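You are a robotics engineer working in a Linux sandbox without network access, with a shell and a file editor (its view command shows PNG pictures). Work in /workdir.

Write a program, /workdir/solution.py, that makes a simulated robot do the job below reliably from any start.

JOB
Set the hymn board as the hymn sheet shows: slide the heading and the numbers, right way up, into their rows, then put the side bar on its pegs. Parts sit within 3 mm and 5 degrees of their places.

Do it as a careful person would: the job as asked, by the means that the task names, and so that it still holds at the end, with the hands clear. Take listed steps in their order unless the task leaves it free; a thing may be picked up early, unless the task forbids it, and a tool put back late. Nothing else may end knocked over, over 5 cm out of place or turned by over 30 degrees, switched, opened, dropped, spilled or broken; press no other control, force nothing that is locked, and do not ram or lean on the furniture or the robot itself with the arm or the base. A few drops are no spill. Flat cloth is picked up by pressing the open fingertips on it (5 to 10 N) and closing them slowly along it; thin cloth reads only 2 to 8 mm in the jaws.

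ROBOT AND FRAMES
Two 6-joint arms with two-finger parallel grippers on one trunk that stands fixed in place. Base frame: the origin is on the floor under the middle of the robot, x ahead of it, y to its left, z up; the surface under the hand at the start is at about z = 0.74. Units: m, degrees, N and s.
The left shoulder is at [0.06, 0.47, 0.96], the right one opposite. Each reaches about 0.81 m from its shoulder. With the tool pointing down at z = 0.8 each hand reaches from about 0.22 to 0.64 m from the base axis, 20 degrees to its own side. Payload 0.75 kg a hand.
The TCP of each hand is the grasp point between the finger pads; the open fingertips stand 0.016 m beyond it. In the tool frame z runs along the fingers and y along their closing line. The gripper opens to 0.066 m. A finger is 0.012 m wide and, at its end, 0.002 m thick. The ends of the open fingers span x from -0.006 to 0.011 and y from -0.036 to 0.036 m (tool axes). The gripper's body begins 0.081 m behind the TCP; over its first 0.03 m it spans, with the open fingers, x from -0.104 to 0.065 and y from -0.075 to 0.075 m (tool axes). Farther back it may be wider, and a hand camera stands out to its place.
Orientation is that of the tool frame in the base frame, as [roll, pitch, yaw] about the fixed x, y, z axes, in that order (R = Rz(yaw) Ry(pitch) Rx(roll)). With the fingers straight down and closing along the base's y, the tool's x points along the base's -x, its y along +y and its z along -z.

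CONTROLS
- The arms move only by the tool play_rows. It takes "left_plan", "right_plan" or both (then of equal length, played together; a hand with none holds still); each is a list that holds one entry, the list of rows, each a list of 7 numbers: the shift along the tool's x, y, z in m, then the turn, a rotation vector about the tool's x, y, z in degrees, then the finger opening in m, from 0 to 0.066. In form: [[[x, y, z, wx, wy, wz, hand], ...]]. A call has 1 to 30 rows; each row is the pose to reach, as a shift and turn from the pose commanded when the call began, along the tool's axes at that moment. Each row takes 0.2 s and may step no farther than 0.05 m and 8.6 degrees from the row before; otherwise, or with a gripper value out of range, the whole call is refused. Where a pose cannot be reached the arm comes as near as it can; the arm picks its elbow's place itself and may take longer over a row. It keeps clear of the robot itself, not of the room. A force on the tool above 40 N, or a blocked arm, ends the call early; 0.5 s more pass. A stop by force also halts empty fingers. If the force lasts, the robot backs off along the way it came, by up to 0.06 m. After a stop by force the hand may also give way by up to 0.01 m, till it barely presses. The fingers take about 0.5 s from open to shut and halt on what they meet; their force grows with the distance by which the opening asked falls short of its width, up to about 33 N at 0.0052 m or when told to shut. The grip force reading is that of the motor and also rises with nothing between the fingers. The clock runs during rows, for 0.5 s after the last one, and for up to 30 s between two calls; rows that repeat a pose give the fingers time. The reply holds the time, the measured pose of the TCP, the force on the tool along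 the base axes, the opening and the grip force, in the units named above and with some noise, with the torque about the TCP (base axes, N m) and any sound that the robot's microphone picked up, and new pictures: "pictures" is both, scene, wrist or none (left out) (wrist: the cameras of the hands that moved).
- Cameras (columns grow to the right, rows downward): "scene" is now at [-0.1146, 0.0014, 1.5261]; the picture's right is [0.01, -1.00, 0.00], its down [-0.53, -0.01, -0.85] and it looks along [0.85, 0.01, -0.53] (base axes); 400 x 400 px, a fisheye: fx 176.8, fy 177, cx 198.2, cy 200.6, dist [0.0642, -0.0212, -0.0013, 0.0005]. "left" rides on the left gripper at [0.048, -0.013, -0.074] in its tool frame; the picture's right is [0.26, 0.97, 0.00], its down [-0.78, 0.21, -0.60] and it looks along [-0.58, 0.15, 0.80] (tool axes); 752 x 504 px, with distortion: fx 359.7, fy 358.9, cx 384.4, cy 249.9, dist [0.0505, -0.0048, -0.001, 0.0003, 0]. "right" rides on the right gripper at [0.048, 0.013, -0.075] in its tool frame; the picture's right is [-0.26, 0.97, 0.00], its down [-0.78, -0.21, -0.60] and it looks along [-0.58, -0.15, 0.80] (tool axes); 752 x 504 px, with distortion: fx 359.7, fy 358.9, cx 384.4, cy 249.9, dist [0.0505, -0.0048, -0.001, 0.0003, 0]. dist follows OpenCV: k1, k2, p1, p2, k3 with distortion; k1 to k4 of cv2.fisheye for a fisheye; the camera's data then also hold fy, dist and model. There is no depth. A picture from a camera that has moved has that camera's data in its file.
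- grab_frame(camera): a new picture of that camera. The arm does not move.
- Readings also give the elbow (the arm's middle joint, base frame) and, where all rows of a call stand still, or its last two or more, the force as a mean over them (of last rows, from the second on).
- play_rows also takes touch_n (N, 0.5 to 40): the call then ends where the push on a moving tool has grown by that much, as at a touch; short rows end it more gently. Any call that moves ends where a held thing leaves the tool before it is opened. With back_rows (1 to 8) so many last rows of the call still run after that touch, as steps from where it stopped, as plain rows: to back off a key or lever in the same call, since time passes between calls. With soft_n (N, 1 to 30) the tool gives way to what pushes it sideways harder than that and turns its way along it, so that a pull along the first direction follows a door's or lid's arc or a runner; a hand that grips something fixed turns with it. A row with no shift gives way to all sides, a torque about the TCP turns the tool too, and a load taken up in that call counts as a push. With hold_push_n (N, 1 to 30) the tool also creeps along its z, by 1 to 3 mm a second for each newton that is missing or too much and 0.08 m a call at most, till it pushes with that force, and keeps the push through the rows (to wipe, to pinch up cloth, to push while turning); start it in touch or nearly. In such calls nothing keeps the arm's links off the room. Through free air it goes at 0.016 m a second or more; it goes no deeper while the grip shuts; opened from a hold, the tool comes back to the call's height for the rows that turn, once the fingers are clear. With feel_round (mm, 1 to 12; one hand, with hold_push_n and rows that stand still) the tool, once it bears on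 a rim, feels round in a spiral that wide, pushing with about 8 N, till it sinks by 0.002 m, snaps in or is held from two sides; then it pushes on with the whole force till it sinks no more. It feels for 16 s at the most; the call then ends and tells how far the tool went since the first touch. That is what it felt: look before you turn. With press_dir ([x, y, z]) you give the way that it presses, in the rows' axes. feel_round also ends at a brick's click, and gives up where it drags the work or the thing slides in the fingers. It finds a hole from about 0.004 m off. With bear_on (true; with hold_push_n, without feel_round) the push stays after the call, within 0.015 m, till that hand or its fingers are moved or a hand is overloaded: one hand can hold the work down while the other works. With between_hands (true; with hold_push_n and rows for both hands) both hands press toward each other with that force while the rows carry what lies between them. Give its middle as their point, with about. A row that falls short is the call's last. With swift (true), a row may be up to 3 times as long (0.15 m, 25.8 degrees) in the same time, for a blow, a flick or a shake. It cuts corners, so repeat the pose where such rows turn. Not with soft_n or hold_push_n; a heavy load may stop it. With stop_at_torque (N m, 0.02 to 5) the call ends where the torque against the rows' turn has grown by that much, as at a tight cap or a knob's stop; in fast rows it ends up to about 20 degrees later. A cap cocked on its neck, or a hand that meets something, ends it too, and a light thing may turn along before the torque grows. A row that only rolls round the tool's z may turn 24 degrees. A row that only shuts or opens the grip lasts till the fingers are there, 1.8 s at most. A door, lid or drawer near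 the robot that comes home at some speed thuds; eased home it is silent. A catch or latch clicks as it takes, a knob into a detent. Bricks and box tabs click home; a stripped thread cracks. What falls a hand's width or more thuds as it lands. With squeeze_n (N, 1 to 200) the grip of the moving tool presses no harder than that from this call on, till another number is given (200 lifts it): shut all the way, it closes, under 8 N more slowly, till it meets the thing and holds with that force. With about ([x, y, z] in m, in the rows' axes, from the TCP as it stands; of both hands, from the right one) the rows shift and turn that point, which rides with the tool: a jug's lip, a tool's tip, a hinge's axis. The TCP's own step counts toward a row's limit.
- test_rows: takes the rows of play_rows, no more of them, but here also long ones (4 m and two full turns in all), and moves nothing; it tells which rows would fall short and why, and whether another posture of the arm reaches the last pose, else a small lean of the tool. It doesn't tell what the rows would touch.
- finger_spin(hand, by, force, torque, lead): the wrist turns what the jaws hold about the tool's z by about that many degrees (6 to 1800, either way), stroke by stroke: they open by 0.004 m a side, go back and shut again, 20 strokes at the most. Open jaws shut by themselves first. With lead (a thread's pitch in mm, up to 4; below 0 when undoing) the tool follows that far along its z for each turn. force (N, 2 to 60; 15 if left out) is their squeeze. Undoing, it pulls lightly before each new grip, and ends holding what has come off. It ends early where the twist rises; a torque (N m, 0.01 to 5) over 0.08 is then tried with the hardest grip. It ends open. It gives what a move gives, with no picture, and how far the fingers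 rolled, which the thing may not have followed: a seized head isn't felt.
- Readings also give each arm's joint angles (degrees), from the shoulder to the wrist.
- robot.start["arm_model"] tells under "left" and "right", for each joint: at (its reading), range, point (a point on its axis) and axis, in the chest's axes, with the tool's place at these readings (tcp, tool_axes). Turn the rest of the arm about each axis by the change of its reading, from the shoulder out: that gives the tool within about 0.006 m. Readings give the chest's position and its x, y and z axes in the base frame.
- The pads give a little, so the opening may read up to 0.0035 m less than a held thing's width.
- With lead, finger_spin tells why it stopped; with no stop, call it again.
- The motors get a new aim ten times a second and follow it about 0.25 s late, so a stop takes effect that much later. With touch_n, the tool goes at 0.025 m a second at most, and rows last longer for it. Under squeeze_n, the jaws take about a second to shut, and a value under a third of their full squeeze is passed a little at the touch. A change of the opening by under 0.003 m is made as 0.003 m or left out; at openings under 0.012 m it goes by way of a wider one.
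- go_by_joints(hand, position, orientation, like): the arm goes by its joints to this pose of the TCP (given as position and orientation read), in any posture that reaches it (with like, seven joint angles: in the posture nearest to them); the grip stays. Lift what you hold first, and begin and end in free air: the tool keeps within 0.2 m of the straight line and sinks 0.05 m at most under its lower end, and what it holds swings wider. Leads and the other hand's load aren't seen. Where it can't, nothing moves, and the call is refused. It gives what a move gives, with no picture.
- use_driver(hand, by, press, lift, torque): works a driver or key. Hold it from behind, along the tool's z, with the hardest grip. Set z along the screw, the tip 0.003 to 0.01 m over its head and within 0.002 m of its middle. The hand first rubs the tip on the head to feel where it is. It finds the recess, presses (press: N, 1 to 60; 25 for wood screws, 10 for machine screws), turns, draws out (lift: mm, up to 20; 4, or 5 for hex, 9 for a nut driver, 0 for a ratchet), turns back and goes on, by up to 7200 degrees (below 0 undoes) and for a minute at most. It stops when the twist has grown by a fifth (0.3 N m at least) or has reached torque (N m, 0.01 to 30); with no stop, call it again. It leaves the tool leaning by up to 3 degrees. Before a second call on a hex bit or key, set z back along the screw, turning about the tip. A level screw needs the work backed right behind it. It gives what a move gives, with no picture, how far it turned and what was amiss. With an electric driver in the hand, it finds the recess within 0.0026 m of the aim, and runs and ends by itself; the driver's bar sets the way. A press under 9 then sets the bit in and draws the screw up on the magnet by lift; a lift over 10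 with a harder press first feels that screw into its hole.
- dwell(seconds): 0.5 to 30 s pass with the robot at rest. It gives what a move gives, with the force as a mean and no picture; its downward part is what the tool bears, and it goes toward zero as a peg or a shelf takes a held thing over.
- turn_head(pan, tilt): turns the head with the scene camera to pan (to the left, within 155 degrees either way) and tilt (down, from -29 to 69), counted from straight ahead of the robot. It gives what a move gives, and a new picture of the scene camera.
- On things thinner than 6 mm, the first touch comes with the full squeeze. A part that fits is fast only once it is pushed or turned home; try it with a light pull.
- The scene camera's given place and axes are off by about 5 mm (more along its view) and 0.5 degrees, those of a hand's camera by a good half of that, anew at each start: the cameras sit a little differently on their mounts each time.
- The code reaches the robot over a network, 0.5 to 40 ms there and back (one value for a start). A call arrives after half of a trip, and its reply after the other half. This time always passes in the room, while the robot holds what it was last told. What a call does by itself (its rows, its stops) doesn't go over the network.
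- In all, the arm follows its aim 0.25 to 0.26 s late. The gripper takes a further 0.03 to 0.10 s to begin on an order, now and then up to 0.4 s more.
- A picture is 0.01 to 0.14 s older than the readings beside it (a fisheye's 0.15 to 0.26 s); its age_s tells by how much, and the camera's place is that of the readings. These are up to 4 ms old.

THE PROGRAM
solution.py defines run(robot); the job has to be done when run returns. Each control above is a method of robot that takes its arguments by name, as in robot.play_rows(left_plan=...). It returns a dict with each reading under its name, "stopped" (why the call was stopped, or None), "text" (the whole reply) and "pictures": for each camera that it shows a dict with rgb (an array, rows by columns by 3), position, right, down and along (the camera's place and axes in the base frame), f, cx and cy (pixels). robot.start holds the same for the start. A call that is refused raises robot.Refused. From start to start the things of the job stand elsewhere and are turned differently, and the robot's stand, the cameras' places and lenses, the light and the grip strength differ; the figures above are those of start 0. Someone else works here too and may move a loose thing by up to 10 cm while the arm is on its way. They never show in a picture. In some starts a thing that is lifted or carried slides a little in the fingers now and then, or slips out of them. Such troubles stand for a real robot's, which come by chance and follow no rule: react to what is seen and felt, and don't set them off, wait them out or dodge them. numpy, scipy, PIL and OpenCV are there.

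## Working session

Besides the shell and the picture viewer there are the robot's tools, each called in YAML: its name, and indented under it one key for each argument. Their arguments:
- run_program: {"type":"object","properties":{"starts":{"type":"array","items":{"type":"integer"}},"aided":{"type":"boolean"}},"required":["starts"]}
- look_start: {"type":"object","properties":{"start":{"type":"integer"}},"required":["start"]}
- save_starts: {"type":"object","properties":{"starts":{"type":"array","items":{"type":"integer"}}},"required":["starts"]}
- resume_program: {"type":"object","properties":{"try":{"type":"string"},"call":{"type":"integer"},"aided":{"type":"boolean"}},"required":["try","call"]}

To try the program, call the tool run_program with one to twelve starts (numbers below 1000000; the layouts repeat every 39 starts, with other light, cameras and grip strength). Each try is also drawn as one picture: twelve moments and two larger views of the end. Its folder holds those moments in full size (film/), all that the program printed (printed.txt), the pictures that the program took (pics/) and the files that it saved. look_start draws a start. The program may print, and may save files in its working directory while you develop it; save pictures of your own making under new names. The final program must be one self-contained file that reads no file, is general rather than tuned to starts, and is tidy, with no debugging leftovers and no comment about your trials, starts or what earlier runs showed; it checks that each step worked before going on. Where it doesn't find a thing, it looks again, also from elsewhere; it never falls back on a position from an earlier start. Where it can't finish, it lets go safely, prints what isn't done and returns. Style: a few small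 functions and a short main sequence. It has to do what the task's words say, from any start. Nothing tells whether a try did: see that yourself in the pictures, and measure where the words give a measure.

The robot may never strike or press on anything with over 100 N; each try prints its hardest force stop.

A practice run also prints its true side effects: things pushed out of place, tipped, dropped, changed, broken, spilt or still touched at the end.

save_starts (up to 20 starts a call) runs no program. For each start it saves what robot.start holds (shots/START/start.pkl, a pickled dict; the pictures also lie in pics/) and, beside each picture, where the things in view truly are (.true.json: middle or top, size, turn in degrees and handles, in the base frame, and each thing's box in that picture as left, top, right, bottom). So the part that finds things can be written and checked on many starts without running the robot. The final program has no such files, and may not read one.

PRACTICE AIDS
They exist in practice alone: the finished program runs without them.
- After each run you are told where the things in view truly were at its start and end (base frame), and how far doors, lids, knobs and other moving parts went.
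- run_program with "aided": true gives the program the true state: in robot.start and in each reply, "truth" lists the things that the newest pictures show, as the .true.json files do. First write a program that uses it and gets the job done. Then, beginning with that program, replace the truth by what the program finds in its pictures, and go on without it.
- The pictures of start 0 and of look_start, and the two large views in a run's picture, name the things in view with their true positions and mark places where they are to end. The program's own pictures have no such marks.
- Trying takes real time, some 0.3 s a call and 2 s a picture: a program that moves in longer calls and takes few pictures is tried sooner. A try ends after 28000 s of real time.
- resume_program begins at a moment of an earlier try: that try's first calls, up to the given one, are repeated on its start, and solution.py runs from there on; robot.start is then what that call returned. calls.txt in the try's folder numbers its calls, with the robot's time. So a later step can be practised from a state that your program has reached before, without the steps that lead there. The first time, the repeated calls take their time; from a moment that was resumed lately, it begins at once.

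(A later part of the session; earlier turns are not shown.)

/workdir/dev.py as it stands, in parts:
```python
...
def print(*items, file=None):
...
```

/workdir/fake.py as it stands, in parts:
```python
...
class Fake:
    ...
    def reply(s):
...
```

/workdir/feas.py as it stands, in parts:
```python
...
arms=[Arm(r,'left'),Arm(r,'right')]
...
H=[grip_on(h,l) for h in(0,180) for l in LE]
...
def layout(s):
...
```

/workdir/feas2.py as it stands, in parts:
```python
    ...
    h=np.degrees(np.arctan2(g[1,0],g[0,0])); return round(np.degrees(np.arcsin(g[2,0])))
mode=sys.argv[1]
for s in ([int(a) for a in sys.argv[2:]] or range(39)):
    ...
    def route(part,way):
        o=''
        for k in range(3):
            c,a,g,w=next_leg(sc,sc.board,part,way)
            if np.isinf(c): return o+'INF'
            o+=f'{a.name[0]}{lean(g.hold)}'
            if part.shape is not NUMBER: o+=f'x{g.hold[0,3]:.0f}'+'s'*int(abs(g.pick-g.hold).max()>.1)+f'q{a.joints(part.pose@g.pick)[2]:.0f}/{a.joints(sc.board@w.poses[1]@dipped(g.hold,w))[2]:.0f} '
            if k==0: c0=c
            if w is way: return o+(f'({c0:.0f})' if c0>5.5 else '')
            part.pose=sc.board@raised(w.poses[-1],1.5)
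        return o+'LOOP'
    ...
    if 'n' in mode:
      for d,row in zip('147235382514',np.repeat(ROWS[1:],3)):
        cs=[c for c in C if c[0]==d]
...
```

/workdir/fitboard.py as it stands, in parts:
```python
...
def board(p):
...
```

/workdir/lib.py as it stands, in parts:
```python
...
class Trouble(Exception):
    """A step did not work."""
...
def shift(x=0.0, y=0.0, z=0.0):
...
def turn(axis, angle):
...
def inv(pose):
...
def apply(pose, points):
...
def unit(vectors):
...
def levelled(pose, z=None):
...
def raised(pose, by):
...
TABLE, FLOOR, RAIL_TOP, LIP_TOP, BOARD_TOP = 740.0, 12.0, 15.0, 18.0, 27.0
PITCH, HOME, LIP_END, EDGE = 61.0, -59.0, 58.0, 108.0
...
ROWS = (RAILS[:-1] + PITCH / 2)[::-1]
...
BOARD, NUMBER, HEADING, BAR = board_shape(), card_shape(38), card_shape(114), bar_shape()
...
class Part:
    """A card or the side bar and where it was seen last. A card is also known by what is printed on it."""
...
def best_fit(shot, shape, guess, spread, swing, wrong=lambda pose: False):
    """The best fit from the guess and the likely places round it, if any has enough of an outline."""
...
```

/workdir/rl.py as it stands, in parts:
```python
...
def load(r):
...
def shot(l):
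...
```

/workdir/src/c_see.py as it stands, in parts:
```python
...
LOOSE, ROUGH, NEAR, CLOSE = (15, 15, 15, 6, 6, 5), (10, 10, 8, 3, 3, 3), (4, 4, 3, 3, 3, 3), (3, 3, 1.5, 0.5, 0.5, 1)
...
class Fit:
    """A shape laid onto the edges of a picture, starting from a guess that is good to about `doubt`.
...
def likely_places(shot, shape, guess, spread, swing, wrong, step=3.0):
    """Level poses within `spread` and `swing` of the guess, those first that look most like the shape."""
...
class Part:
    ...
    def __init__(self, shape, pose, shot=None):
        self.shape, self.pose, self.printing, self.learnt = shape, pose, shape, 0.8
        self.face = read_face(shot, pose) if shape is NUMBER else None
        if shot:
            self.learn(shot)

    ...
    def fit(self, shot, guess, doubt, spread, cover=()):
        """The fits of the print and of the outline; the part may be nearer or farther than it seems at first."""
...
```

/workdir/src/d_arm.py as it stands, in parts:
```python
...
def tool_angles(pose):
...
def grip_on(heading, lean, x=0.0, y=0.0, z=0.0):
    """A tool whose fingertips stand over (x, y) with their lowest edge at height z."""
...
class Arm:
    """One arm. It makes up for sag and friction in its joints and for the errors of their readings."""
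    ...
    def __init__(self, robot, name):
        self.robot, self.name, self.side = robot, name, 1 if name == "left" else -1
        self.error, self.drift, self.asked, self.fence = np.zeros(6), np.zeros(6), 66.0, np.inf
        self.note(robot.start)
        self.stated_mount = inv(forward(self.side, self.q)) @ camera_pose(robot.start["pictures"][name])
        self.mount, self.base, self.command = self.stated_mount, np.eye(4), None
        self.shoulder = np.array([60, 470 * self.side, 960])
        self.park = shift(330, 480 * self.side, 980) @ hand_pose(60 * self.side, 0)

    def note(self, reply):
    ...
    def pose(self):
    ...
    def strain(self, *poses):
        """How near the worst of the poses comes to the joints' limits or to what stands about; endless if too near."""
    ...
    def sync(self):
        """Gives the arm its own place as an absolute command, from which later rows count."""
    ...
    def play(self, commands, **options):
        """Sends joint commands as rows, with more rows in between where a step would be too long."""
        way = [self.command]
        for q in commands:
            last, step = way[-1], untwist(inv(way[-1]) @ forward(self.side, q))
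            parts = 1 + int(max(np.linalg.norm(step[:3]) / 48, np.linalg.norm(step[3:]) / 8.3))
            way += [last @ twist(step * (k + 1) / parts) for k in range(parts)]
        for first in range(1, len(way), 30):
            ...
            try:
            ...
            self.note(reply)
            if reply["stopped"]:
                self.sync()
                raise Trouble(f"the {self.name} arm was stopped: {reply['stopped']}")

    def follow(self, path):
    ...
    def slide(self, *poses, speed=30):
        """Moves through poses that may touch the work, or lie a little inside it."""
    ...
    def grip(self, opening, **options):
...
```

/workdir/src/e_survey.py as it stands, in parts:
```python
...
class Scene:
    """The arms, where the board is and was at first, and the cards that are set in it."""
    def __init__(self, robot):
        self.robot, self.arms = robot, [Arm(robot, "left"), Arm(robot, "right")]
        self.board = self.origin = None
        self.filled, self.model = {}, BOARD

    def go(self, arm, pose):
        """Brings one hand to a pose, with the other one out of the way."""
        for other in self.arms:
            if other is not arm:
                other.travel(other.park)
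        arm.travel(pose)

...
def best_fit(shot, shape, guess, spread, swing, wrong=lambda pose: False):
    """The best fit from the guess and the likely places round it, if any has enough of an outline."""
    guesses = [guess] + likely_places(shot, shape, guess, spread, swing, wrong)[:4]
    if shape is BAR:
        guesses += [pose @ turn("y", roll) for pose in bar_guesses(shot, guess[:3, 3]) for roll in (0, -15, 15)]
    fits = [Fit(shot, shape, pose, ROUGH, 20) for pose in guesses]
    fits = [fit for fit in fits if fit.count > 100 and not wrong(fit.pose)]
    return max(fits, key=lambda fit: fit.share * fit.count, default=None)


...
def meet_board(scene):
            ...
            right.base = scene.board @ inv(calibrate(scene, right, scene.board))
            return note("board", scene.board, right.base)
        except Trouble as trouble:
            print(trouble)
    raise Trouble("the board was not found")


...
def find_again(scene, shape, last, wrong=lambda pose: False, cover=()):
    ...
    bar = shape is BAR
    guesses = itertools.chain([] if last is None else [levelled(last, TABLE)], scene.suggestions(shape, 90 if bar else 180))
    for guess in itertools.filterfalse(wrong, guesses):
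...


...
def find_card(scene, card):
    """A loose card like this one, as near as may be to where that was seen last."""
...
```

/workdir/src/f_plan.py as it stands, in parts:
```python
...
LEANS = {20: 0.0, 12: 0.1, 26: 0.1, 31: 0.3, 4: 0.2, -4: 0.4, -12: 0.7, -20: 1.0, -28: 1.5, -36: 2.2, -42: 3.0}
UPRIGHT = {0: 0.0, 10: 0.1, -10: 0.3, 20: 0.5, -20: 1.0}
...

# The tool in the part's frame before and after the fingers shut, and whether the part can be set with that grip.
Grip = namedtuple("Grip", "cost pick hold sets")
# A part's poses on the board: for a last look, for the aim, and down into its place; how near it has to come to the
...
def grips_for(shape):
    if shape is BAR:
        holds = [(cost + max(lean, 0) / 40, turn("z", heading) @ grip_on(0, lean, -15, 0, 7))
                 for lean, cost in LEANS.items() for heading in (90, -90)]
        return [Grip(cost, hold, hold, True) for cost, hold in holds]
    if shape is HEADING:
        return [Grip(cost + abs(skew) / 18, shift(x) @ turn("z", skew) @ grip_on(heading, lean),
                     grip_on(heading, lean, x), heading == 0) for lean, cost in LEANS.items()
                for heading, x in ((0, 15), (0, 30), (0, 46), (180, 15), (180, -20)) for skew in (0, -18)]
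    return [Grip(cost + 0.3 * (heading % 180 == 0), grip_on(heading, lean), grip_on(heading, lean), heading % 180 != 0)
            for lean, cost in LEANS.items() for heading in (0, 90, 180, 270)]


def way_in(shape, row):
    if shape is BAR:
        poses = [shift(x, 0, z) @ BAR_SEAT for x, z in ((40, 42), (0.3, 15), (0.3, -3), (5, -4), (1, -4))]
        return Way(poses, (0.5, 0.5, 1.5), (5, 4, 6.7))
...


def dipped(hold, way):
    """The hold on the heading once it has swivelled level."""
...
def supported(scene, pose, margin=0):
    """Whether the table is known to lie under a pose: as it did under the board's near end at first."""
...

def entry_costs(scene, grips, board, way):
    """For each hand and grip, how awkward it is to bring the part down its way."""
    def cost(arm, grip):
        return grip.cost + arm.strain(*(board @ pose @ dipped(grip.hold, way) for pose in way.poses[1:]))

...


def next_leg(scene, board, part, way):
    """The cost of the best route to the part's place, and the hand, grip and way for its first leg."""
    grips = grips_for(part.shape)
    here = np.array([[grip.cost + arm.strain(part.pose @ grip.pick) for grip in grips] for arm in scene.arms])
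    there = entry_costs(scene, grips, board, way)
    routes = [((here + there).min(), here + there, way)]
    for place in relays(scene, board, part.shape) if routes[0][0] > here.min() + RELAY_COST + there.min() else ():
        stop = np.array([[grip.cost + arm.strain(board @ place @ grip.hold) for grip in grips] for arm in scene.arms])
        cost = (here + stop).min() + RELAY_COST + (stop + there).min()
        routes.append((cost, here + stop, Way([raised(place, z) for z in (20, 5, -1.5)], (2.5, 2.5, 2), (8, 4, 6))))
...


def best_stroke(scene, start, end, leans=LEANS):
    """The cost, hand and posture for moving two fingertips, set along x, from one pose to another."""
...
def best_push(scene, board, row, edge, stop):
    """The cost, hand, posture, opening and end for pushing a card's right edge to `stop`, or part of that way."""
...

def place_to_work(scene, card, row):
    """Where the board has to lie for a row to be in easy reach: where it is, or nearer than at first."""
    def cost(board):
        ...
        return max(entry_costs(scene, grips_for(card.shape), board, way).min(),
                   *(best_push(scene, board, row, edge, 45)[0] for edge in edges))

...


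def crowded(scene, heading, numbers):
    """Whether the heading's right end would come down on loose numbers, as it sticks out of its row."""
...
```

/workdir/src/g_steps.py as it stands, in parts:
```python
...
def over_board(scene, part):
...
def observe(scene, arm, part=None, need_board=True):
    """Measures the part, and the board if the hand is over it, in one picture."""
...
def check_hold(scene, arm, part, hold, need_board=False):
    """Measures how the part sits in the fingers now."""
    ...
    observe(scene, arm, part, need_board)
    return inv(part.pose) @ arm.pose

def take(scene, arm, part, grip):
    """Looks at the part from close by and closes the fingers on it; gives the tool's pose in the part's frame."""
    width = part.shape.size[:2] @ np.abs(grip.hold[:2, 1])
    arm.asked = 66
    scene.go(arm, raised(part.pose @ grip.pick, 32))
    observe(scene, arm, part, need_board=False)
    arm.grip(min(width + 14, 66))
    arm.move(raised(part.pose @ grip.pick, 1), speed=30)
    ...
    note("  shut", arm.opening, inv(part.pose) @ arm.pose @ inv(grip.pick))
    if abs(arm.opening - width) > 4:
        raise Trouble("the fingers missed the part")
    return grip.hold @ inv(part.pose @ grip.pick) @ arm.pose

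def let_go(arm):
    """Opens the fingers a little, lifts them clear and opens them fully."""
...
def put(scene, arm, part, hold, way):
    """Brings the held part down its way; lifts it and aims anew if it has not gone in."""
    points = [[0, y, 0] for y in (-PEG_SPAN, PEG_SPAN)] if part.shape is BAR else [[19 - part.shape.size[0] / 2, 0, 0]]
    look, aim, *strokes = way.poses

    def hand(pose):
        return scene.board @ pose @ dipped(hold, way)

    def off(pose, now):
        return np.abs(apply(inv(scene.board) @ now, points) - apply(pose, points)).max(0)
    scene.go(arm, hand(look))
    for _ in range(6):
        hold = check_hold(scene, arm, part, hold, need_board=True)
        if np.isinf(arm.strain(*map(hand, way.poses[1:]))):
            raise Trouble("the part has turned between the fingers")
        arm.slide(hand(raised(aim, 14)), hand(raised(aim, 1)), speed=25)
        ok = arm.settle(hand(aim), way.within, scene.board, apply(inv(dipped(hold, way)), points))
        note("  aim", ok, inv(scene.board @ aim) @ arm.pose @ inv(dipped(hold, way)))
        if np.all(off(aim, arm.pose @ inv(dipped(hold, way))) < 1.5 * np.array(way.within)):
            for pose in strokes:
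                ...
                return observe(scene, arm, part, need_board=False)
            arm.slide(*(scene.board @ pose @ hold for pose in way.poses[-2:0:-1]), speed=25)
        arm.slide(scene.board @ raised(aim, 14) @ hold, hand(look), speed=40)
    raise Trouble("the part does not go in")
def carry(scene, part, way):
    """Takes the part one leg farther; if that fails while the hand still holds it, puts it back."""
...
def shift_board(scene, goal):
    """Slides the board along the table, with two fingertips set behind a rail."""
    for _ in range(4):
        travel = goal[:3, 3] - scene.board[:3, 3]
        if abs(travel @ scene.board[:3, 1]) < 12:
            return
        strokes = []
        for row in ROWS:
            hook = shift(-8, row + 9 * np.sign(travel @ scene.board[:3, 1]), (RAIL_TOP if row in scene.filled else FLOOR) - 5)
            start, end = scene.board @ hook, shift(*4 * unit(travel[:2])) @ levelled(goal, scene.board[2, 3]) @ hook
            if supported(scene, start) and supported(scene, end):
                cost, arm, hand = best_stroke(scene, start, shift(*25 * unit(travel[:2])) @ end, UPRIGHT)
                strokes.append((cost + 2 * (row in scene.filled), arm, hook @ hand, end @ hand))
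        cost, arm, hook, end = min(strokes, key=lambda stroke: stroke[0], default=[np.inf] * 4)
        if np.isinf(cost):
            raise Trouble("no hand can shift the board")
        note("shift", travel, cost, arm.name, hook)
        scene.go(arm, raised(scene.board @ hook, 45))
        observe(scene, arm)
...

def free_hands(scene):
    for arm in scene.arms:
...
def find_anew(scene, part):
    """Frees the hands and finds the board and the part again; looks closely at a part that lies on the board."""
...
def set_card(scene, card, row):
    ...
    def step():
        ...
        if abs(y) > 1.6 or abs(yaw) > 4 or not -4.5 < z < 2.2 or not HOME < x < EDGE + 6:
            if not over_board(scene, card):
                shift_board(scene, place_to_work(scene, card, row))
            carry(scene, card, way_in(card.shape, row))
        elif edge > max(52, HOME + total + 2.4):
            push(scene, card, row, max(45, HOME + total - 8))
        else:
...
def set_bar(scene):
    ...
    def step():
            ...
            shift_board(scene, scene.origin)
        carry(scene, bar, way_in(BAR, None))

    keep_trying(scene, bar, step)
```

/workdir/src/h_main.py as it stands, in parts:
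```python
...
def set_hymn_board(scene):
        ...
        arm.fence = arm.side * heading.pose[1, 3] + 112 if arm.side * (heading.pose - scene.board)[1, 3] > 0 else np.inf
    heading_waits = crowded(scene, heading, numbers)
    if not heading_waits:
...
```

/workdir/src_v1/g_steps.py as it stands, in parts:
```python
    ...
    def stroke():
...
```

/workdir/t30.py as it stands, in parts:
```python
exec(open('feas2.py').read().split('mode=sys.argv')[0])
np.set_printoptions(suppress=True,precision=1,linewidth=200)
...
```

```bash
cd /workdir && cp -r src src_v2 && python3 - <<'E'
def sub(p,*pairs):
    s=open(p).read()
    for a,b in pairs:
        assert s.count(a)==1,(p,a,s.count(a))
        s=s.replace(a,b)
    open(p,'w').write(s)

sub('src/c_see.py',
("""        self.shape, self.pose, self.printing, self.learnt = shape, pose, shape, 0.8
""","""        self.shape, self.pose, self.printing, self.learnt, self.missed = shape, pose, shape, 0.8, None
"""))
sub('src/d_arm.py',
("""            if reply["stopped"]:
                self.sync()
""","""            if reply["stopped"]:
                self.sync()
                self.other.sync()
"""),
("self.mount, self.base, self.command = self.stated_mount, np.eye(4), None","self.mount, self.base, self.command, self.other = self.stated_mount, np.eye(4), None, None"))
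sub('src/e_survey.py',
("""        self.robot, self.arms = robot, [Arm(robot, "left"), Arm(robot, "right")]
""","""        self.robot, self.arms = robot, [Arm(robot, "left"), Arm(robot, "right")]
        self.arms[0].other, self.arms[1].other = self.arms[::-1]
"""),
("""        for other in self.arms:
            if other is not arm:
                other.travel(other.park)
""","""        arm.other.travel(arm.other.park)
"""),
("""    fits = [Fit(shot, shape, pose, ROUGH, 20) for pose in guesses]
    fits = [fit for fit in fits if fit.count > 100 and not wrong(fit.pose)]
    return max(fits, key=lambda fit: fit.share * fit.count, default=None)
""","""    best = best_of(guesses)
    return best_of(best.pose @ shift(0, y) for y in (0, -PITCH, PITCH)) if best and spread > PITCH else best
"""),
("""    guesses = [guess] + likely_places(shot, shape, guess, spread, swing, wrong)[:4]
""","""    def best_of(poses):
        fits = [fit for fit in (Fit(shot, shape, pose, ROUGH, 20) for pose in poses) if fit.count > 100]
        return max((fit for fit in fits if not wrong(fit.pose)), key=lambda fit: fit.share * fit.count, default=None)

    guesses = [guess] + likely_places(shot, shape, guess, spread, swing, wrong)[:4]
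"""),
('''"""The best fit from the guess and the likely places round it, if any has enough of an outline."""''',
 '''"""The best fit at the likely places round a guess, or a row farther, if any has enough of an outline."""'''),
("""            return note("board", scene.board, right.base)
""","""            note("board", scene.board, right.base)
            if np.linalg.norm(apply(right.base, scene.board[:3, 3]) - scene.board[:3, 3]) < 40:
                return
            right.base = np.eye(4)
"""))
sub('src/f_plan.py',
("""# The tool in the part's frame before and after the fingers shut, and whether the part can be set with that grip.
Grip = namedtuple("Grip", "cost pick hold sets")""","""# The tool in the part's frame, the part's width between the fingers, and whether it can be set with that grip.
Grip = namedtuple("Grip", "cost hold width sets")"""),
("""        holds = [(cost + max(lean, 0) / 40, turn("z", heading) @ grip_on(0, lean, -15, 0, 7))
                 for lean, cost in LEANS.items() for heading in (90, -90)]
        return [Grip(cost, hold, hold, True) for cost, hold in holds]
""","""        return [Grip(cost + max(lean, 0) / 40, turn("z", heading) @ grip_on(0, lean, -15, 0, 7), 49, True)
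                for lean, cost in LEANS.items() for heading in (90, -90)]
"""),
("""        return [Grip(cost + abs(skew) / 18, shift(x) @ turn("z", skew) @ grip_on(heading, lean),
                     grip_on(heading, lean, x), heading == 0) for lean, cost in LEANS.items()
                for heading, x in ((0, 15), (0, 30), (0, 46), (180, 15), (180, -20)) for skew in (0, -18)]
    return [Grip(cost + 0.3 * (heading % 180 == 0), grip_on(heading, lean), grip_on(heading, lean), heading % 180 != 0)
            for lean, cost in LEANS.items() for heading in (0, 90, 180, 270)]
""","""        return [Grip(cost, grip_on(heading, lean, x), 52, heading == 0) for lean, cost in LEANS.items()
                for heading, x in ((0, 15), (0, 30), (0, 46), (180, 15), (180, -20))]
    return [Grip(cost + 0.3 * (width == 52), grip_on(heading, lean), width, width == 38)
            for lean, cost in LEANS.items() for heading, width in ((0, 52), (90, 38), (180, 52), (270, 38))]
"""),
("((40, 42), (0.3, 15)","((-70, 45), (0.3, 15)"),
("""def entry_costs(""",'''def pick_costs(scene, grips, pose):
    """For each hand and grip, how awkward it is to hold a part in this pose."""
    return np.array([[grip.cost + arm.strain(pose @ grip.hold) for grip in grips] for arm in scene.arms])


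def too_far(scene, card):
    return pick_costs(scene, grips_for(card.shape), card.pose).min() > 2.5


def entry_costs('''),
("""    here = np.array([[grip.cost + arm.strain(part.pose @ grip.pick) for grip in grips] for arm in scene.arms])
""","""    here = pick_costs(scene, grips, part.pose) + [4 * (grip.width == part.missed) for grip in grips]
"""),
("""        stop = np.array([[grip.cost + arm.strain(board @ place @ grip.hold) for grip in grips] for arm in scene.arms])
""","""        stop = pick_costs(scene, grips, board @ place)
"""),
("""def place_to_work(""",'''def best_hook(scene, goal):
    """The cost, hand, tool pose in the board's frame and end for sliding the board to a goal, or part of that way."""
    travel, hooks = (goal - scene.board)[:2, 3], []
    for row, part in itertools.product(ROWS, (1, 0.6, 0.3)):
        hook = shift(-8, row + 9 * np.sign(travel @ scene.board[:2, 1]), (RAIL_TOP if row in scene.filled else FLOOR) - 5)
        start = scene.board @ hook
        end = shift(*4 * unit(travel) + (part - 1) * travel) @ levelled(goal, scene.board[2, 3]) @ hook
        if supported(scene, start) and supported(scene, end):
            cost, arm, hand = best_stroke(scene, start, shift(*25 * unit(travel)) @ end, UPRIGHT)
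            hooks.append((cost + 2 * (row in scene.filled) + 5 * (1 - part), arm, hook @ hand, end @ hand))
    return min(hooks, key=lambda hook: hook[0], default=[np.inf] * 4)


def place_to_work('''),
("best_push(scene, board, row, edge, 45)","best_push(scene, board, row, edge, 43)"),
)
sub('src/g_steps.py',
("""    width = part.shape.size[:2] @ np.abs(grip.hold[:2, 1])
""",""),
("arm.grip(min(width + 14, 66))","arm.grip(grip.width + 14)"),
("""    if abs(arm.opening - width) > 4:
""","""    missed = abs(arm.opening - grip.width) > 4
    part.missed = grip.width if missed and part.shape is NUMBER else None
    if missed:
"""),
("    return grip.hold @ inv(part.pose @ grip.pick) @ arm.pose","    return inv(part.pose) @ arm.pose"),
("""    look, aim, *strokes = way.poses

    def hand(pose):
        return scene.board @ pose @ dipped(hold, way)
""","""    look, aim, *strokes = way.poses
    aside = np.eye(4)

    def hand(pose):
        return scene.board @ aside @ pose @ dipped(hold, way)
"""),
("""    for _ in range(6):
        hold = check_hold(scene, arm, part, hold, need_board=True)
""","""    for attempt in range(7):
        aside = shift(*apply(turn("z", 137.5 * attempt), [0, 0.85 * attempt ** 0.5, 0]))
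        hold = check_hold(scene, arm, part, hold, need_board=True)
"""),
("inv(scene.board @ aim) @ arm.pose","inv(scene.board @ aside @ aim) @ arm.pose"),
("if np.all(off(aim, arm.pose","if np.all(off(aside @ aim, arm.pose"),
("""            arm.slide(*(scene.board @ pose @ hold for pose in way.poses[-2:0:-1]), speed=25)
        arm.slide(scene.board @ raised(aim, 14) @ hold""","""            arm.slide(*(scene.board @ aside @ pose @ hold for pose in way.poses[-2:0:-1]), speed=25)
        arm.slide(scene.board @ raised(aim, 14) @ hold"""),
('''"""Brings the held part down its way; lifts it and aims anew if it has not gone in."""''',
 '''"""Brings the held part down its way; if it has not gone in, lifts it and aims anew, a little to one side."""'''),
("""    for _ in range(4):
        travel = goal[:3, 3] - scene.board[:3, 3]
        if abs(travel @ scene.board[:3, 1]) < 12:
            return
        strokes = []
        for row in ROWS:
            hook = shift(-8, row + 9 * np.sign(travel @ scene.board[:3, 1]), (RAIL_TOP if row in scene.filled else FLOOR) - 5)
            start, end = scene.board @ hook, shift(*4 * unit(travel[:2])) @ levelled(goal, scene.board[2, 3]) @ hook
            if supported(scene, start) and supported(scene, end):
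                cost, arm, hand = best_stroke(scene, start, shift(*25 * unit(travel[:2])) @ end, UPRIGHT)
                strokes.append((cost + 2 * (row in scene.filled), arm, hook @ hand, end @ hand))
        cost, arm, hook, end = min(strokes, key=lambda stroke: stroke[0], default=[np.inf] * 4)
        if np.isinf(cost):
            raise Trouble("no hand can shift the board")
        note("shift", travel, cost, arm.name, hook)
""","""    for _ in range(6):
        if abs((goal - scene.board)[:3, 3] @ scene.board[:3, 1]) < 12:
            return
        cost, arm, hook, end = best_hook(scene, goal)
        if np.isinf(cost):
            break
        note("shift", (goal - scene.board)[:3, 3], cost, arm.name, hook, end)
"""),
("""def free_hands(scene):""",'''def draw_near(scene, card):
    """Draws a card that lies too far away toward the robot, with two fingertips set behind it."""
    def fingers(y, z):
        return levelled(card.pose) @ turn("z", 0 if card.pose[0, 1] > 0 else 180) @ shift(0, y, z)

    cost, arm, hand = best_stroke(scene, fingers(35, 0), fingers(-15, 0))
    note("draw", cost, arm.name, tool_angles(hand), card.pose)
    if np.isinf(cost):
        raise Trouble("no hand reaches behind a card")
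    scene.go(arm, fingers(20, 30) @ hand)
    observe(scene, arm, card, need_board=False)
    arm.grip(min(card.shape.size[0] - 18, 66))
    arm.slide(fingers(36, 10) @ hand, fingers(36, -3) @ hand, fingers(-15, -3) @ hand, speed=20)
    note("  drawn", inv(fingers(0, 0)) @ arm.pose @ inv(hand), arm.force)
    let_go(arm)
    card.pose = fingers(-35, 0)
    card.pose = find_card(scene, card)


def free_hands(scene):'''),
("""            if not over_board(scene, card):
                shift_board(scene, place_to_work(scene, card, row))
""","""            if not over_board(scene, card):
                if too_far(scene, card):
                    return draw_near(scene, card)
                shift_board(scene, place_to_work(scene, card, row))
"""),
("max(45, HOME + total - 8)","max(43, HOME + total - 8)"),
("""        carry(scene, bar, way_in(BAR, None))
""","""        carry(scene, bar, way_in(BAR, None))
        find_anew(scene, bar)
"""),
)
s=open('src/g_steps.py').read().replace('grip.pick','grip.hold'); open('src/g_steps.py','w').write(s)
sub('src/h_main.py',("heading_waits = crowded(scene, heading, numbers)","heading_waits = too_far(scene, heading) or crowded(scene, heading, numbers)"))
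E
./build.sh dev.py; grep -n "def layout" -A8 feas.py; grep -n "def P" -A3 feas.py
```

```text
25:def layout(s):
26-    T=things(s); B=P([t for t in T if t['name']=='hymn board'][0])
27-    C=[P(t) for t in T if t['name']=='number card']
28-    Lc=[c for c in C if c[1,3]>B[1,3]]; Rc=[c for c in C if c[1,3]<B[1,3]]
29-    def order(cs):
30-        ax=np.linalg.svd(np.array([c[:2,3] for c in cs])-np.mean([c[:2,3] for c in cs],0))[2]
31-        a=np.mean([c[:2,1] for c in cs],0); cs=sorted(cs,key=lambda c:c[:2,3]@a)
32-        return [c for k in range(0,len(cs),2) for c in sorted(cs[k:k+2],key=lambda c:-c[1,3])]
33-    return B,list(zip('23214735',order(Lc)))+list(zip('1548',order(Rc))),P([t for t in T if t['name']=='heading card'][0]),P([t for t in T if t['name']=='side bar'][0])
8:def P(t): return shift(t['centre'][0]*1000,t['centre'][1]*1000,t['foot_top_z'][0]*1000)@turn('z',t['yaw'])
9-LE=[-40,-32,-24,-16,-8,0,8,16,24,31]
10-W=[grip_on(h,l) for h in(90,-90) for l in LE]
11-H=[grip_on(h,l) for h in(0,180) for l in LE]
```

```bash
cd /workdir && cat > ed.py <<'E'
def sub(p,*pairs):
    p='/workdir/src/'+p; s=open(p).read()
    for a,b in pairs:
        assert s.count(a)==1,(p,a,s.count(a))
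        s=s.replace(a,b)
    open(p,'w').write(s)
E
python3 - <<'E'
from ed import sub
sub('f_plan.py',("    return pick_costs(scene, grips_for(card.shape), card.pose).min() > 2.5","    return card.pose[0, 3] > 540 and pick_costs(scene, grips_for(card.shape), card.pose).min() > 2.5"))
sub('e_survey.py',("[levelled(last, TABLE)]","[levelled(last, np.clip(last[2, 3], TABLE, TABLE + FLOOR * bar))]"))
E
./build.sh dev.py; cat > feas3.py <<'E'
exec(open('feas2.py').read().split('mode=sys.argv')[0])
import copy
dx=float(sys.argv[1])
for s in ([int(a) for a in sys.argv[2:]] or range(39)):
    t=time.time()
    sc=Scene(r); B,C,H,Bar=layout(s); sc.board=sc.origin=B; out=[]; sc.arms[1].fence=-H[1,3]+112
    for a in sc.arms:  # radial reach error
        d=unit(np.r_[B[:2,3]-a.shoulder[:2],0]); a.base=shift(*-dx*d)
    def route(part,way):
        o=''
        for k in range(3):
            c,a,g,w=next_leg(sc,sc.board,part,way)
            if np.isinf(c): return o+'INF'
            o+=f'{a.name[0]}{lean(g.hold)}'
            if k==0: c0=c
            if w is way: return o+(f'({c0:.0f})' if c0>6.5 else '')
            part.pose=sc.board@raised(w.poses[-1],1.5)
        return o+'LOOP'
    def shiftb(goal):
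        for k in range(6):
            if abs((goal-sc.board)[:3,3]@sc.board[:3,1])<12: return
            c,a,hook,end=best_hook(sc,goal)
            if np.isinf(c): out.append('NOHOOK%+.0f'%(goal-sc.board)[0,3]); return
            d=(end-sc.board@hook)[:2,3]; d-=4*unit(d); sc.board=shift(*d)@sc.board; out.append(f'[{d[0]:+.0f}]')
    def card(part,row):
        for k in range(3):
            if too_far(sc,part):
                c=best_stroke(sc,part.pose@shift(0,35),part.pose@shift(0,-15))[0]; out.append('draw%.1f'%c); part.pose=part.pose@shift(0,-35)
        shiftb(place_to_work(sc,part,row)); out.append(('H:' if part.shape is HEADING else '')+route(part,way_in(part.shape,row)))
        e=163 if part.shape is HEADING else 100
        for k in range(4):
            c,_,_,_,end=best_push(sc,sc.board,row,e,43); e=end+5
            if np.isinf(c): out.append('NOPUSH'); break
            if end==43: break
        sc.filled[row]=(0,1)
    h=Part(HEADING,H); last=too_far(sc,h) or crowded(sc,h,[Part(NUMBER,c[1]) for c in C])
    if not last: card(h,ROWS[0])
    for d,row in zip('147235382514',np.repeat(ROWS[1:],3)):
        cs=[c for c in C if c[0]==d]
        c=cs[0] if len(cs)==1 else min(cs,key=lambda c:next_leg(sc,sc.board,Part(NUMBER,c[1]),way_in(NUMBER,row))[0])
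        C=[x for x in C if x is not c]; card(Part(NUMBER,c[1]),row)
    if last: card(h,ROWS[0])
    shiftb(sc.origin)
    Bar=Bar@turn('z',0 if Bar[:3,0]@B[:3,0]>0 else 180); out.append('B:'+route(Part(BAR,Bar),way_in(BAR,None)))
    print(s,B[:2,3].round(),*out,round(time.time()-t),flush=True)
E
(timeout 560 python3 feas3.py 8 9 30 5 14 13 16 > fa.txt &  timeout 560 python3 feas3.py 8 20 27 32 38 26 28 2 > fb.txt; wait); cat fa.txt fb.txt
```

```text
9 [583.  61.] [-81] [-54] l31 r26 l31 l20 l20 drawinf l26 [+90] l26 r20 l20 [+45] r12 r20 l26 draw1.7 draw0.8 [-90] [-60] H:r-20r-20(11) [+45] [+63] [+42] B:l-20r31(10) 7
30 [550. 117.] [-90] l31 l20 l20 l12 l20 l20 [+60] l12 r26 l4 [+30] r20 l20 r26 draw5.5 [-150] H:r31l20(8) [+90] [+60] B:l4l26 7
5 [529.  98.] l20 l12 l4 l20 l20 l20l20 l26l20 r20l26 l26 [-36] [-24] r26l26 r20l26 r26l20 draw1.8 draw0.6 [+60] H:r-20l20(7) B:l-4 9
14 [500. 154.] l31 l20 l20 l-4 l4 l26 l-4 r31 l4 r20 l12 r26 draw3.6 [-104] H:r-12l20 [+104] B:l-12 7
13 [550. -44.] [-120] H:r-4 r12 r20 l26r20 l26r20 l26r20 r12 [+72] [+48] l31r20 r20 l26r20 l31r20 l26r20 l26r20 B:l20r12(7) 10
16 [558. 122.] [-150] H:r-20l20(10) l20 l20 l20 [+90] l12 l26 l26 l12 r26 l12 [+60] r26 r26 r26 B:l26 7
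20 [535.  46.] [-90] [-60] H:r-12 r20 r20 l20r20 [+63] [+42] l12r26 l26r20 r20 l12r20 r20 l12r20 [+45] l26 l26 l26 B:l12r20 9
27 [529. 108.] [-104] r26 r26 l20 l12 l26 l20 [+75] l12 r20 l-4 [+30] r20 l12 l20 [-149] H:r26l20 [+149] B:l20 7
32 [526.  95.] [-90] r26 r26 l26 l20 l12 r20 [+60] l31 r20 l-4 [+30] l31 l20 l26 [-150] H:r-12 [+90] [+60] B:l20 7
38 [549.  -4.] [-60] r20 r20 l20r26 l20r20 l20r20 r12 l26r20 r20 l20r20 [+60] l26r20 l20r20 l20r20 [-36] [-84] H:r-4 [+36] [+84] B:l-12r20 11
26 [527.  18.] [-120] H:r-4 r20 r20 l26r20 l26 l26 r20 [+105] l26r20 r20 l20r20 l31 l26 l26 [+15] B:l-4r20 8
28 [526.  43.] [-120] H:r-12 r20 r20 l31 l20 l20 r20 [+90] l26 r20 l20 [+30] l26 l20 l20 B:l-4r20 7
2 [524. -62.] [-105] H:r4 r12 r12 l26r20 l20r20 l20r20 r20 [+105] l31r20 r12 l26r20 l31r20 l26r20 l26r20 B:l-28r4(11) 11
```

```bash
cd /workdir && python3 - <<'E'
from ed import sub
sub('f_plan.py',('''def too_far(scene, card):
    return card.pose[0, 3] > 540 and pick_costs(scene, grips_for(card.shape), card.pose).min() > 2.5


''',''),
('''def place_to_work(''','''def too_far(scene, heading):
    """Whether the heading is best drawn nearer before it is picked up."""
    return (heading.pose[0, 3] > 540 and pick_costs(scene, grips_for(HEADING), heading.pose).min() > 2.5
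            and np.isfinite(best_stroke(scene, heading.pose @ shift(0, 35), heading.pose)[0]))


def place_to_work('''))
sub('g_steps.py',('''    """Draws a card that lies too far away toward the robot, with two fingertips set behind it."""
    def fingers(y, z):
        return levelled(card.pose) @ turn("z", 0 if card.pose[0, 1] > 0 else 180) @ shift(0, y, z)

    cost, arm, hand = best_stroke(scene, fingers(35, 0), fingers(-15, 0))
    note("draw", cost, arm.name, tool_angles(hand), card.pose)
    if np.isinf(cost):
        raise Trouble("no hand reaches behind a card")
    scene.go(arm, fingers(20, 30) @ hand)
    observe(scene, arm, card, need_board=False)
    arm.grip(min(card.shape.size[0] - 18, 66))
    arm.slide(fingers(36, 10) @ hand, fingers(36, -3) @ hand, fingers(-15, -3) @ hand, speed=20)
    note("  drawn", inv(fingers(0, 0)) @ arm.pose @ inv(hand), arm.force)
    let_go(arm)
    card.pose = fingers(-35, 0)
    card.pose = find_card(scene, card)
''','''    """Draws the heading toward the robot, with both open fingertips set behind it."""
    def fingers(y, z):
        return levelled(heading.pose) @ shift(0, y, z) @ hand

    cost, arm, hand = best_stroke(scene, heading.pose @ shift(0, 35), heading.pose)
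    note("draw", cost, arm.name, tool_angles(hand), heading.pose)
    scene.go(arm, fingers(20, 30))
    observe(scene, arm, heading, need_board=False)
    arm.slide(fingers(36, 10), fingers(36, -3), fingers(-20, -3), speed=20)
    note("  drawn", inv(heading.pose) @ arm.pose @ inv(hand), arm.force)
    let_go(arm)
    heading.pose = find_card(scene, heading)
'''),
("def draw_near(scene, card):","def draw_near(scene, heading):"),
("if too_far(scene, card):","if card.shape is HEADING and too_far(scene, card):"))
E
./build.sh dev.py; sed -i 's/if too_far(sc,part):/if part.shape is HEADING and too_far(sc,part):/' feas3.py; cat > t31.py <<'E'
from lib import *
from rl import *
np.set_printoptions(suppress=True,precision=1,linewidth=200)
L,Pp=load('32_7'); s=shot(Pp[7]); g=shift(472.5,124.4,740)@turn('z',-88.4)
f=best_fit(s,BOARD,g,90,9); print(f.share,f.count,f.pose[:3,3])
for y in (-61,61):
    k=Fit(s,BOARD,f.pose@shift(0,y),ROUGH,20); print(k.share,k.count,k.pose[:3,3])
E
python3 t31.py; python3 feas3.py -6 9 30
```

```text
0.8650793650793651 436 [456.7 114.5 745.8]
0.42065868263473055 281 [395.5 114.3 746. ]
0.5251396648044693 188 [516.1 116.5 745.5]
9 [583.  61.] [-120] l31 r20 l31 l20 l20 l31 [+75] l26 r20 l20 [+45] r12 r12 l20 draw1.6 [-90] [-60] H:r-20 [+45] [+63] [+42] B:l-12r26(8) 6
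30 [550. 117.] [-75] l31 l20 l20 l12 l26 l20 l12 r20 l4 [+75] r20 l12 r26 draw3.7 [-135] H:r31l20(7) [+135] B:l4l20 6
```

run_program:
  starts: [2,44,47,48,53,69]

```text
start 2: the program ran to its end; ended at 1760 s after 880 calls; force stops 0; side effects: none; picture: runs/033_start2/film.png
truly, at the start (base frame, m): hymn board middle [0.524, -0.062, 0.754], turned -86.0 degrees; side bar middle [0.564, 0.336, 0.747], turned -105.0 degrees; number card middle [0.478, 0.132, 0.754], turned -92.0 degrees; number card middle [0.565, 0.193, 0.754], turned -95.0 degrees; number card middle [0.559, 0.125, 0.754], turned -96.0 degrees; number card middle [0.401, 0.206, 0.754], turned -97.0 degrees; number card middle [0.646, 0.187, 0.754], turned -93.0 degrees; number card middle [0.392, -0.343, 0.754], turned -90.0 degrees; number card middle [0.396, 0.138, 0.754], turned -94.0 degrees; number card middle [0.474, -0.339, 0.754], turned -87.0 degrees; number card middle [0.483, 0.2, 0.754], turned -95.0 degrees; number card middle [0.641, 0.119, 0.754], turned -96.0 degrees; number card middle [0.389, -0.275, 0.754], turned -87.0 degrees; number card middle [0.471, -0.271, 0.754], turned -86.0 degrees; heading card middle [0.579, -0.3, 0.754], turned -86.0 degrees; card rest middle [0.521, 0.163, 0.746], turned -95.0 degrees
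truly, at the end (base frame, m): hymn board middle [0.524, -0.057, 0.754], turned -85.0 degrees; side bar middle [0.51, -0.141, 0.761], turned -85.0 degrees; number card middle [0.381, -0.068, 0.754], turned -85.0 degrees; number card middle [0.385, -0.106, 0.754], turned -85.0 degrees; number card middle [0.566, -0.091, 0.754], turned -85.0 degrees; number card middle [0.446, -0.11, 0.753], turned -87.0 degrees; number card middle [0.439, -0.026, 0.754], turned -85.0 degrees; number card middle [0.506, -0.096, 0.754], turned -85.0 degrees; number card middle [0.503, -0.058, 0.754], turned -85.0 degrees; number card middle [0.442, -0.064, 0.754], turned -85.0 degrees; number card middle [0.5, -0.02, 0.754], turned -85.0 degrees; number card middle [0.378, -0.031, 0.754], turned -85.0 degrees; number card middle [0.56, -0.015, 0.754], turned -85.0 degrees; number card middle [0.563, -0.053, 0.754], turned -85.0 degrees; heading card middle [0.624, -0.047, 0.754], turned -85.0 degrees; brass keeper middle [0.397, -0.49, 0.748], turned -82.0 degrees
287 trying again: the right arm was stopped: stopped in row 7 (right hand): the held thing left the tool; the commanded pose is now the measured one

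start 44: the program ran to its end; ended at 1706 s after 817 calls; force stops 0; side effects: none; picture: runs/033_start44/film.png
truly, at the start (base frame, m): hymn board middle [0.529, 0.098, 0.754], turned 95.0 degrees; side bar middle [0.575, 0.463, 0.747], turned -84.0 degrees; number card middle [0.47, 0.298, 0.754], turned -87.0 degrees; number card middle [0.551, 0.367, 0.754], turned -90.0 degrees; number card middle [0.552, 0.299, 0.754], turned -90.0 degrees; number card middle [0.387, 0.365, 0.754], turned -91.0 degrees; number card middle [0.633, 0.368, 0.754], turned -88.0 degrees; number card middle [0.433, -0.177, 0.754], turned -86.0 degrees; number card middle [0.388, 0.297, 0.754], turned -89.0 degrees; number card middle [0.515, -0.168, 0.754], turned -83.0 degrees; number card middle [0.469, 0.366, 0.754], turned -89.0 degrees; number card middle [0.634, 0.3, 0.754], turned -90.0 degrees; number card middle [0.426, -0.11, 0.754], turned -84.0 degrees; number card middle [0.507, -0.101, 0.754], turned -82.0 degrees; heading card middle [0.617, -0.123, 0.754], turned -83.0 degrees; card rest middle [0.511, 0.333, 0.746], turned -89.0 degrees
truly, at the end (base frame, m): hymn board middle [0.532, 0.096, 0.754], turned 94.0 degrees; side bar middle [0.548, 0.18, 0.759], turned -86.0 degrees; number card middle [0.494, 0.055, 0.754], turned 94.0 degrees; number card middle [0.493, 0.093, 0.754], turned 94.0 degrees; number card middle [0.49, 0.131, 0.754], turned 94.0 degrees; number card middle [0.556, 0.059, 0.754], turned 94.0 degrees; number card middle [0.617, 0.063, 0.754], turned 94.0 degrees; number card middle [0.678, 0.068, 0.754], turned 94.0 degrees; number card middle [0.553, 0.097, 0.754], turned 94.0 degrees; number card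 middle [0.614, 0.101, 0.754], turned 94.0 degrees; number card middle [0.612, 0.139, 0.754], turned 94.0 degrees; number card middle [0.551, 0.135, 0.754], turned 94.0 degrees; heading card middle [0.432, 0.088, 0.754], turned 94.0 degrees; brass keeper middle [0.397, -0.415, 0.748], turned -98.0 degrees; raffle sign middle [0.392, -0.615, 0.768], turned -90.0 degrees; brass keeper middle [0.397, -0.34, 0.748], turned -82.0 degrees
377 trying again: the left arm was stopped: stopped in row 11 (left hand): the held thing left the tool; the commanded pose is now the measured one
644 trying again: the left arm was stopped: stopped in row 3 (left hand): the held thing left the tool; the commanded pose is now the measured one

start 47: the program ran to its end; ended at 1994 s after 997 calls; force stops 0; side effects: none; picture: runs/033_start47/film.png
truly, at the start (base frame, m): hymn board middle [0.449, -0.048, 0.754], turned -84.0 degrees; side bar middle [0.449, 0.351, 0.747], turned -101.0 degrees; number card middle [0.386, 0.147, 0.754], turned -92.0 degrees; number card middle [0.473, 0.209, 0.754], turned -95.0 degrees; number card middle [0.468, 0.141, 0.754], turned -95.0 degrees; number card middle [0.31, 0.221, 0.754], turned -97.0 degrees; number card middle [0.555, 0.202, 0.754], turned -93.0 degrees; number card middle [0.34, -0.353, 0.754], turned -81.0 degrees; number card middle [0.305, 0.153, 0.754], turned -94.0 degrees; number card middle [0.42, -0.337, 0.754], turned -78.0 degrees; number card middle [0.392, 0.215, 0.754], turned -95.0 degrees; number card middle [0.55, 0.135, 0.754], turned -96.0 degrees; number card middle [0.326, -0.287, 0.754], turned -78.0 degrees; number card middle [0.406, -0.27, 0.754], turned -77.0 degrees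; heading card middle [0.517, -0.282, 0.754], turned -77.0 degrees; card rest middle [0.43, 0.178, 0.746], turned -94.0 degrees
truly, at the end (base frame, m): hymn board middle [0.446, -0.028, 0.754], turned -80.0 degrees; side bar middle [0.439, -0.113, 0.759], turned -80.0 degrees; number card middle [0.304, -0.052, 0.754], turned -80.0 degrees; number card middle [0.312, -0.089, 0.754], turned -80.0 degrees; number card middle [0.492, -0.057, 0.754], turned -80.0 degrees; number card middle [0.372, -0.079, 0.754], turned -80.0 degrees; number card middle [0.358, -0.004, 0.754], turned -80.0 degrees; number card middle [0.431, -0.068, 0.754], turned -80.0 degrees; number card middle [0.424, -0.031, 0.754], turned -80.0 degrees; number card middle [0.364, -0.041, 0.754], turned -80.0 degrees; number card middle [0.418, 0.007, 0.754], turned -80.0 degrees; number card middle [0.298, -0.014, 0.754], turned -80.0 degrees; number card middle [0.478, 0.017, 0.754], turned -80.0 degrees; number card middle [0.485, -0.02, 0.754], turned -80.0 degrees; heading card middle [0.545, -0.009, 0.754], turned -80.0 degrees; folded teal t-shirt middle [0.408, 0.543, 0.791], turned -90.0 degrees
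628 trying again: the right arm was stopped: stopped in row 4 (right hand): the held thing left the tool; the commanded pose is now the measured one

start 48: the program ran to its end; ended at 1297 s after 679 calls; force stops 0; side effects: none; picture: runs/033_start48/film.png
truly, at the start (base frame, m): hymn board middle [0.583, 0.061, 0.754], turned -90.0 degrees; side bar middle [0.621, 0.403, 0.747], turned -95.0 degrees; number card middle [0.552, 0.229, 0.754], turned -82.0 degrees; number card middle [0.628, 0.304, 0.754], turned -85.0 degrees; number card middle [0.634, 0.236, 0.754], turned -86.0 degrees; number card middle [0.464, 0.289, 0.754], turned -87.0 degrees; number card middle [0.709, 0.312, 0.754], turned -84.0 degrees; number card middle [0.461, -0.261, 0.754], turned -77.0 degrees; number card middle [0.471, 0.221, 0.754], turned -84.0 degrees; number card middle [0.54, -0.24, 0.754], turned -74.0 degrees; number card middle [0.546, 0.297, 0.754], turned -85.0 degrees; number card middle [0.716, 0.244, 0.754], turned -86.0 degrees; number card middle [0.444, -0.196, 0.754], turned -75.0 degrees; number card middle [0.523, -0.174, 0.754], turned -73.0 degrees; heading card middle [0.635, -0.18, 0.754], turned -74.0 degrees; card rest middle [0.59, 0.266, 0.746], turned -85.0 degrees
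truly, at the end (base frame, m): hymn board middle [0.438, 0.059, 0.754], turned -87.0 degrees; side bar middle [0.621, 0.403, 0.747], turned -95.0 degrees; number card middle [0.476, 0.099, 0.754], turned -88.0 degrees; number card middle [0.297, 0.015, 0.753], turned -87.0 degrees; number card middle [0.48, 0.023, 0.754], turned -87.0 degrees; number card middle [0.358, 0.018, 0.753], turned -87.0 degrees; number card middle [0.355, 0.094, 0.753], turned -87.0 degrees; number card middle [0.419, 0.02, 0.754], turned -87.0 degrees; number card middle [0.417, 0.058, 0.754], turned -87.0 degrees; number card middle [0.357, 0.056, 0.753], turned -87.0 degrees; number card middle [0.415, 0.096, 0.754], turned -87.0 degrees; number card middle [0.294, 0.091, 0.753], turned -87.0 degrees; number card middle [0.296, 0.053, 0.753], turned -87.0 degrees; number card middle [0.478, 0.061, 0.754], turned -87.0 degrees; heading card middle [0.603, -0.183, 0.755], turned -63.0 degrees; folded teal t-shirt middle [0.558, 0.643, 0.791], turned -90.0 degrees
601 trying again: the fingers missed the part
615 trying again: the right arm did not get where it was sent
619 trying again: the right arm did not get where it was sent
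623 trying again: the right arm did not get where it was sent
627 trying again: the right arm did not get where it was sent
631 trying again: the right arm did not get where it was sent
635 trying again: the right arm did not get where it was sent
639 trying again: the right arm did not get where it was sent
643 trying again: the right arm did not get where it was sent
647 trying again: the right arm did not get where it was sent
651 trying again: the right arm did not get where it was sent
655 trying again: the right arm did not get where it was sent
659 trying again: the right arm did not get where it was sent
663 trying again: the right arm did not get where it was sent
667 trying again: the right arm did not get where it was sent
671 trying again: the right arm did not get where it was sent
675 trying again: the right arm did not get where it was sent
675 The job is not done: a card could not be set
679 The hands are not parked: the right arm did not get where it was sent

start 53: the program ran to its end; ended at 1290 s after 619 calls; force stops 0; side effects: none; picture: runs/033_start53/film.png
truly, at the start (base frame, m): hymn board middle [0.5, 0.154, 0.754], turned -83.0 degrees; side bar middle [0.508, 0.554, 0.747], turned 93.0 degrees; number card middle [0.438, 0.341, 0.754], turned -87.0 degrees; number card middle [0.52, 0.409, 0.754], turned -91.0 degrees; number card middle [0.52, 0.341, 0.754], turned -91.0 degrees; number card middle [0.356, 0.409, 0.754], turned -92.0 degrees; number card middle [0.602, 0.409, 0.754], turned -89.0 degrees; number card middle [0.416, -0.132, 0.754], turned -92.0 degrees; number card middle [0.356, 0.341, 0.754], turned -90.0 degrees; number card middle [0.498, -0.133, 0.754], turned -90.0 degrees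; number card middle [0.438, 0.409, 0.754], turned -90.0 degrees; number card middle [0.602, 0.341, 0.754], turned -91.0 degrees; number card middle [0.416, -0.064, 0.754], turned -90.0 degrees; number card middle [0.498, -0.065, 0.754], turned -89.0 degrees; heading card middle [0.605, -0.099, 0.754], turned -89.0 degrees; card rest middle [0.479, 0.375, 0.746], turned -90.0 degrees
truly, at the end (base frame, m): hymn board middle [0.5, 0.155, 0.754], turned -85.0 degrees; side bar middle [0.487, 0.071, 0.759], turned 95.0 degrees; number card middle [0.357, 0.143, 0.754], turned -85.0 degrees; number card middle [0.539, 0.16, 0.754], turned -85.0 degrees; number card middle [0.543, 0.122, 0.754], turned -85.0 degrees; number card middle [0.476, 0.192, 0.754], turned -85.0 degrees; number card middle [0.415, 0.186, 0.754], turned -85.0 degrees; number card middle [0.354, 0.181, 0.754], turned -85.0 degrees; number card middle [0.479, 0.154, 0.754], turned -85.0 degrees; number card middle [0.418, 0.148, 0.754], turned -85.0 degrees; number card middle [0.422, 0.111, 0.754], turned -85.0 degrees; number card middle [0.483, 0.116, 0.754], turned -85.0 degrees; number card middle [0.536, 0.198, 0.754], turned -85.0 degrees; number card middle [0.361, 0.105, 0.754], turned -85.0 degrees; heading card middle [0.6, 0.166, 0.754], turned -85.0 degrees; raffle sign middle [0.342, -0.565, 0.768], turned -90.0 degrees
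85 trying again: a part is not where it was

start 69: the program ran to its end; ended at 1638 s after 815 calls; force stops 0; side effects: none; picture: runs/033_start69/film.png
truly, at the start (base frame, m): hymn board middle [0.55, 0.116, 0.754], turned -89.0 degrees; side bar middle [0.542, 0.452, 0.747], turned -90.0 degrees; number card middle [0.469, 0.289, 0.754], turned -85.0 degrees; number card middle [0.548, 0.361, 0.754], turned -88.0 degrees; number card middle [0.551, 0.293, 0.754], turned -88.0 degrees; number card middle [0.384, 0.353, 0.754], turned -89.0 degrees; number card middle [0.63, 0.365, 0.754], turned -86.0 degrees; number card middle [0.45, -0.129, 0.754], turned -109.0 degrees; number card middle [0.388, 0.285, 0.754], turned -87.0 degrees; number card middle [0.529, -0.153, 0.754], turned -106.0 degrees; number card middle [0.466, 0.357, 0.754], turned -87.0 degrees; number card middle [0.633, 0.297, 0.754], turned -88.0 degrees; number card middle [0.47, -0.064, 0.754], turned -107.0 degrees; number card middle [0.549, -0.088, 0.754], turned -105.0 degrees; heading card middle [0.641, -0.151, 0.754], turned -106.0 degrees; card rest middle [0.578, -0.132, 0.746], turned -107.0 degrees
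truly, at the end (base frame, m): hymn board middle [0.548, 0.109, 0.754], turned -91.0 degrees; side bar middle [0.526, 0.026, 0.759], turned -91.0 degrees; number card middle [0.405, 0.111, 0.754], turned -91.0 degrees; number card middle [0.588, 0.109, 0.754], turned -91.0 degrees; number card middle [0.588, 0.07, 0.754], turned -91.0 degrees; number card middle [0.465, 0.072, 0.754], turned -91.0 degrees; number card middle [0.527, 0.109, 0.754], turned -91.0 degrees; number card middle [0.405, 0.149, 0.754], turned -91.0 degrees; number card middle [0.467, 0.149, 0.754], turned -91.0 degrees; number card middle [0.466, 0.111, 0.754], turned -91.0 degrees; number card middle [0.527, 0.147, 0.754], turned -91.0 degrees; number card middle [0.526, 0.071, 0.754], turned -91.0 degrees; number card middle [0.589, 0.147, 0.754], turned -91.0 degrees; number card middle [0.404, 0.073, 0.754], turned -91.0 degrees; heading card middle [0.649, 0.108, 0.754], turned -91.0 degrees; brass keeper middle [0.397, -0.415, 0.748], turned -98.0 degrees
540 trying again: the right arm was stopped: stopped in row 3 (right hand): the held thing left the tool; the commanded pose is now the measured one
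549 trying again: no hand can bring the part to its place
555 trying again: no hand can bring the part to its place
561 trying again: no hand can bring the part to its place
567 trying again: no hand can bring the part to its place
573 trying again: no hand can bring the part to its place
645 trying again: a part is not where it was
672 trying again: a part is not where it was
```

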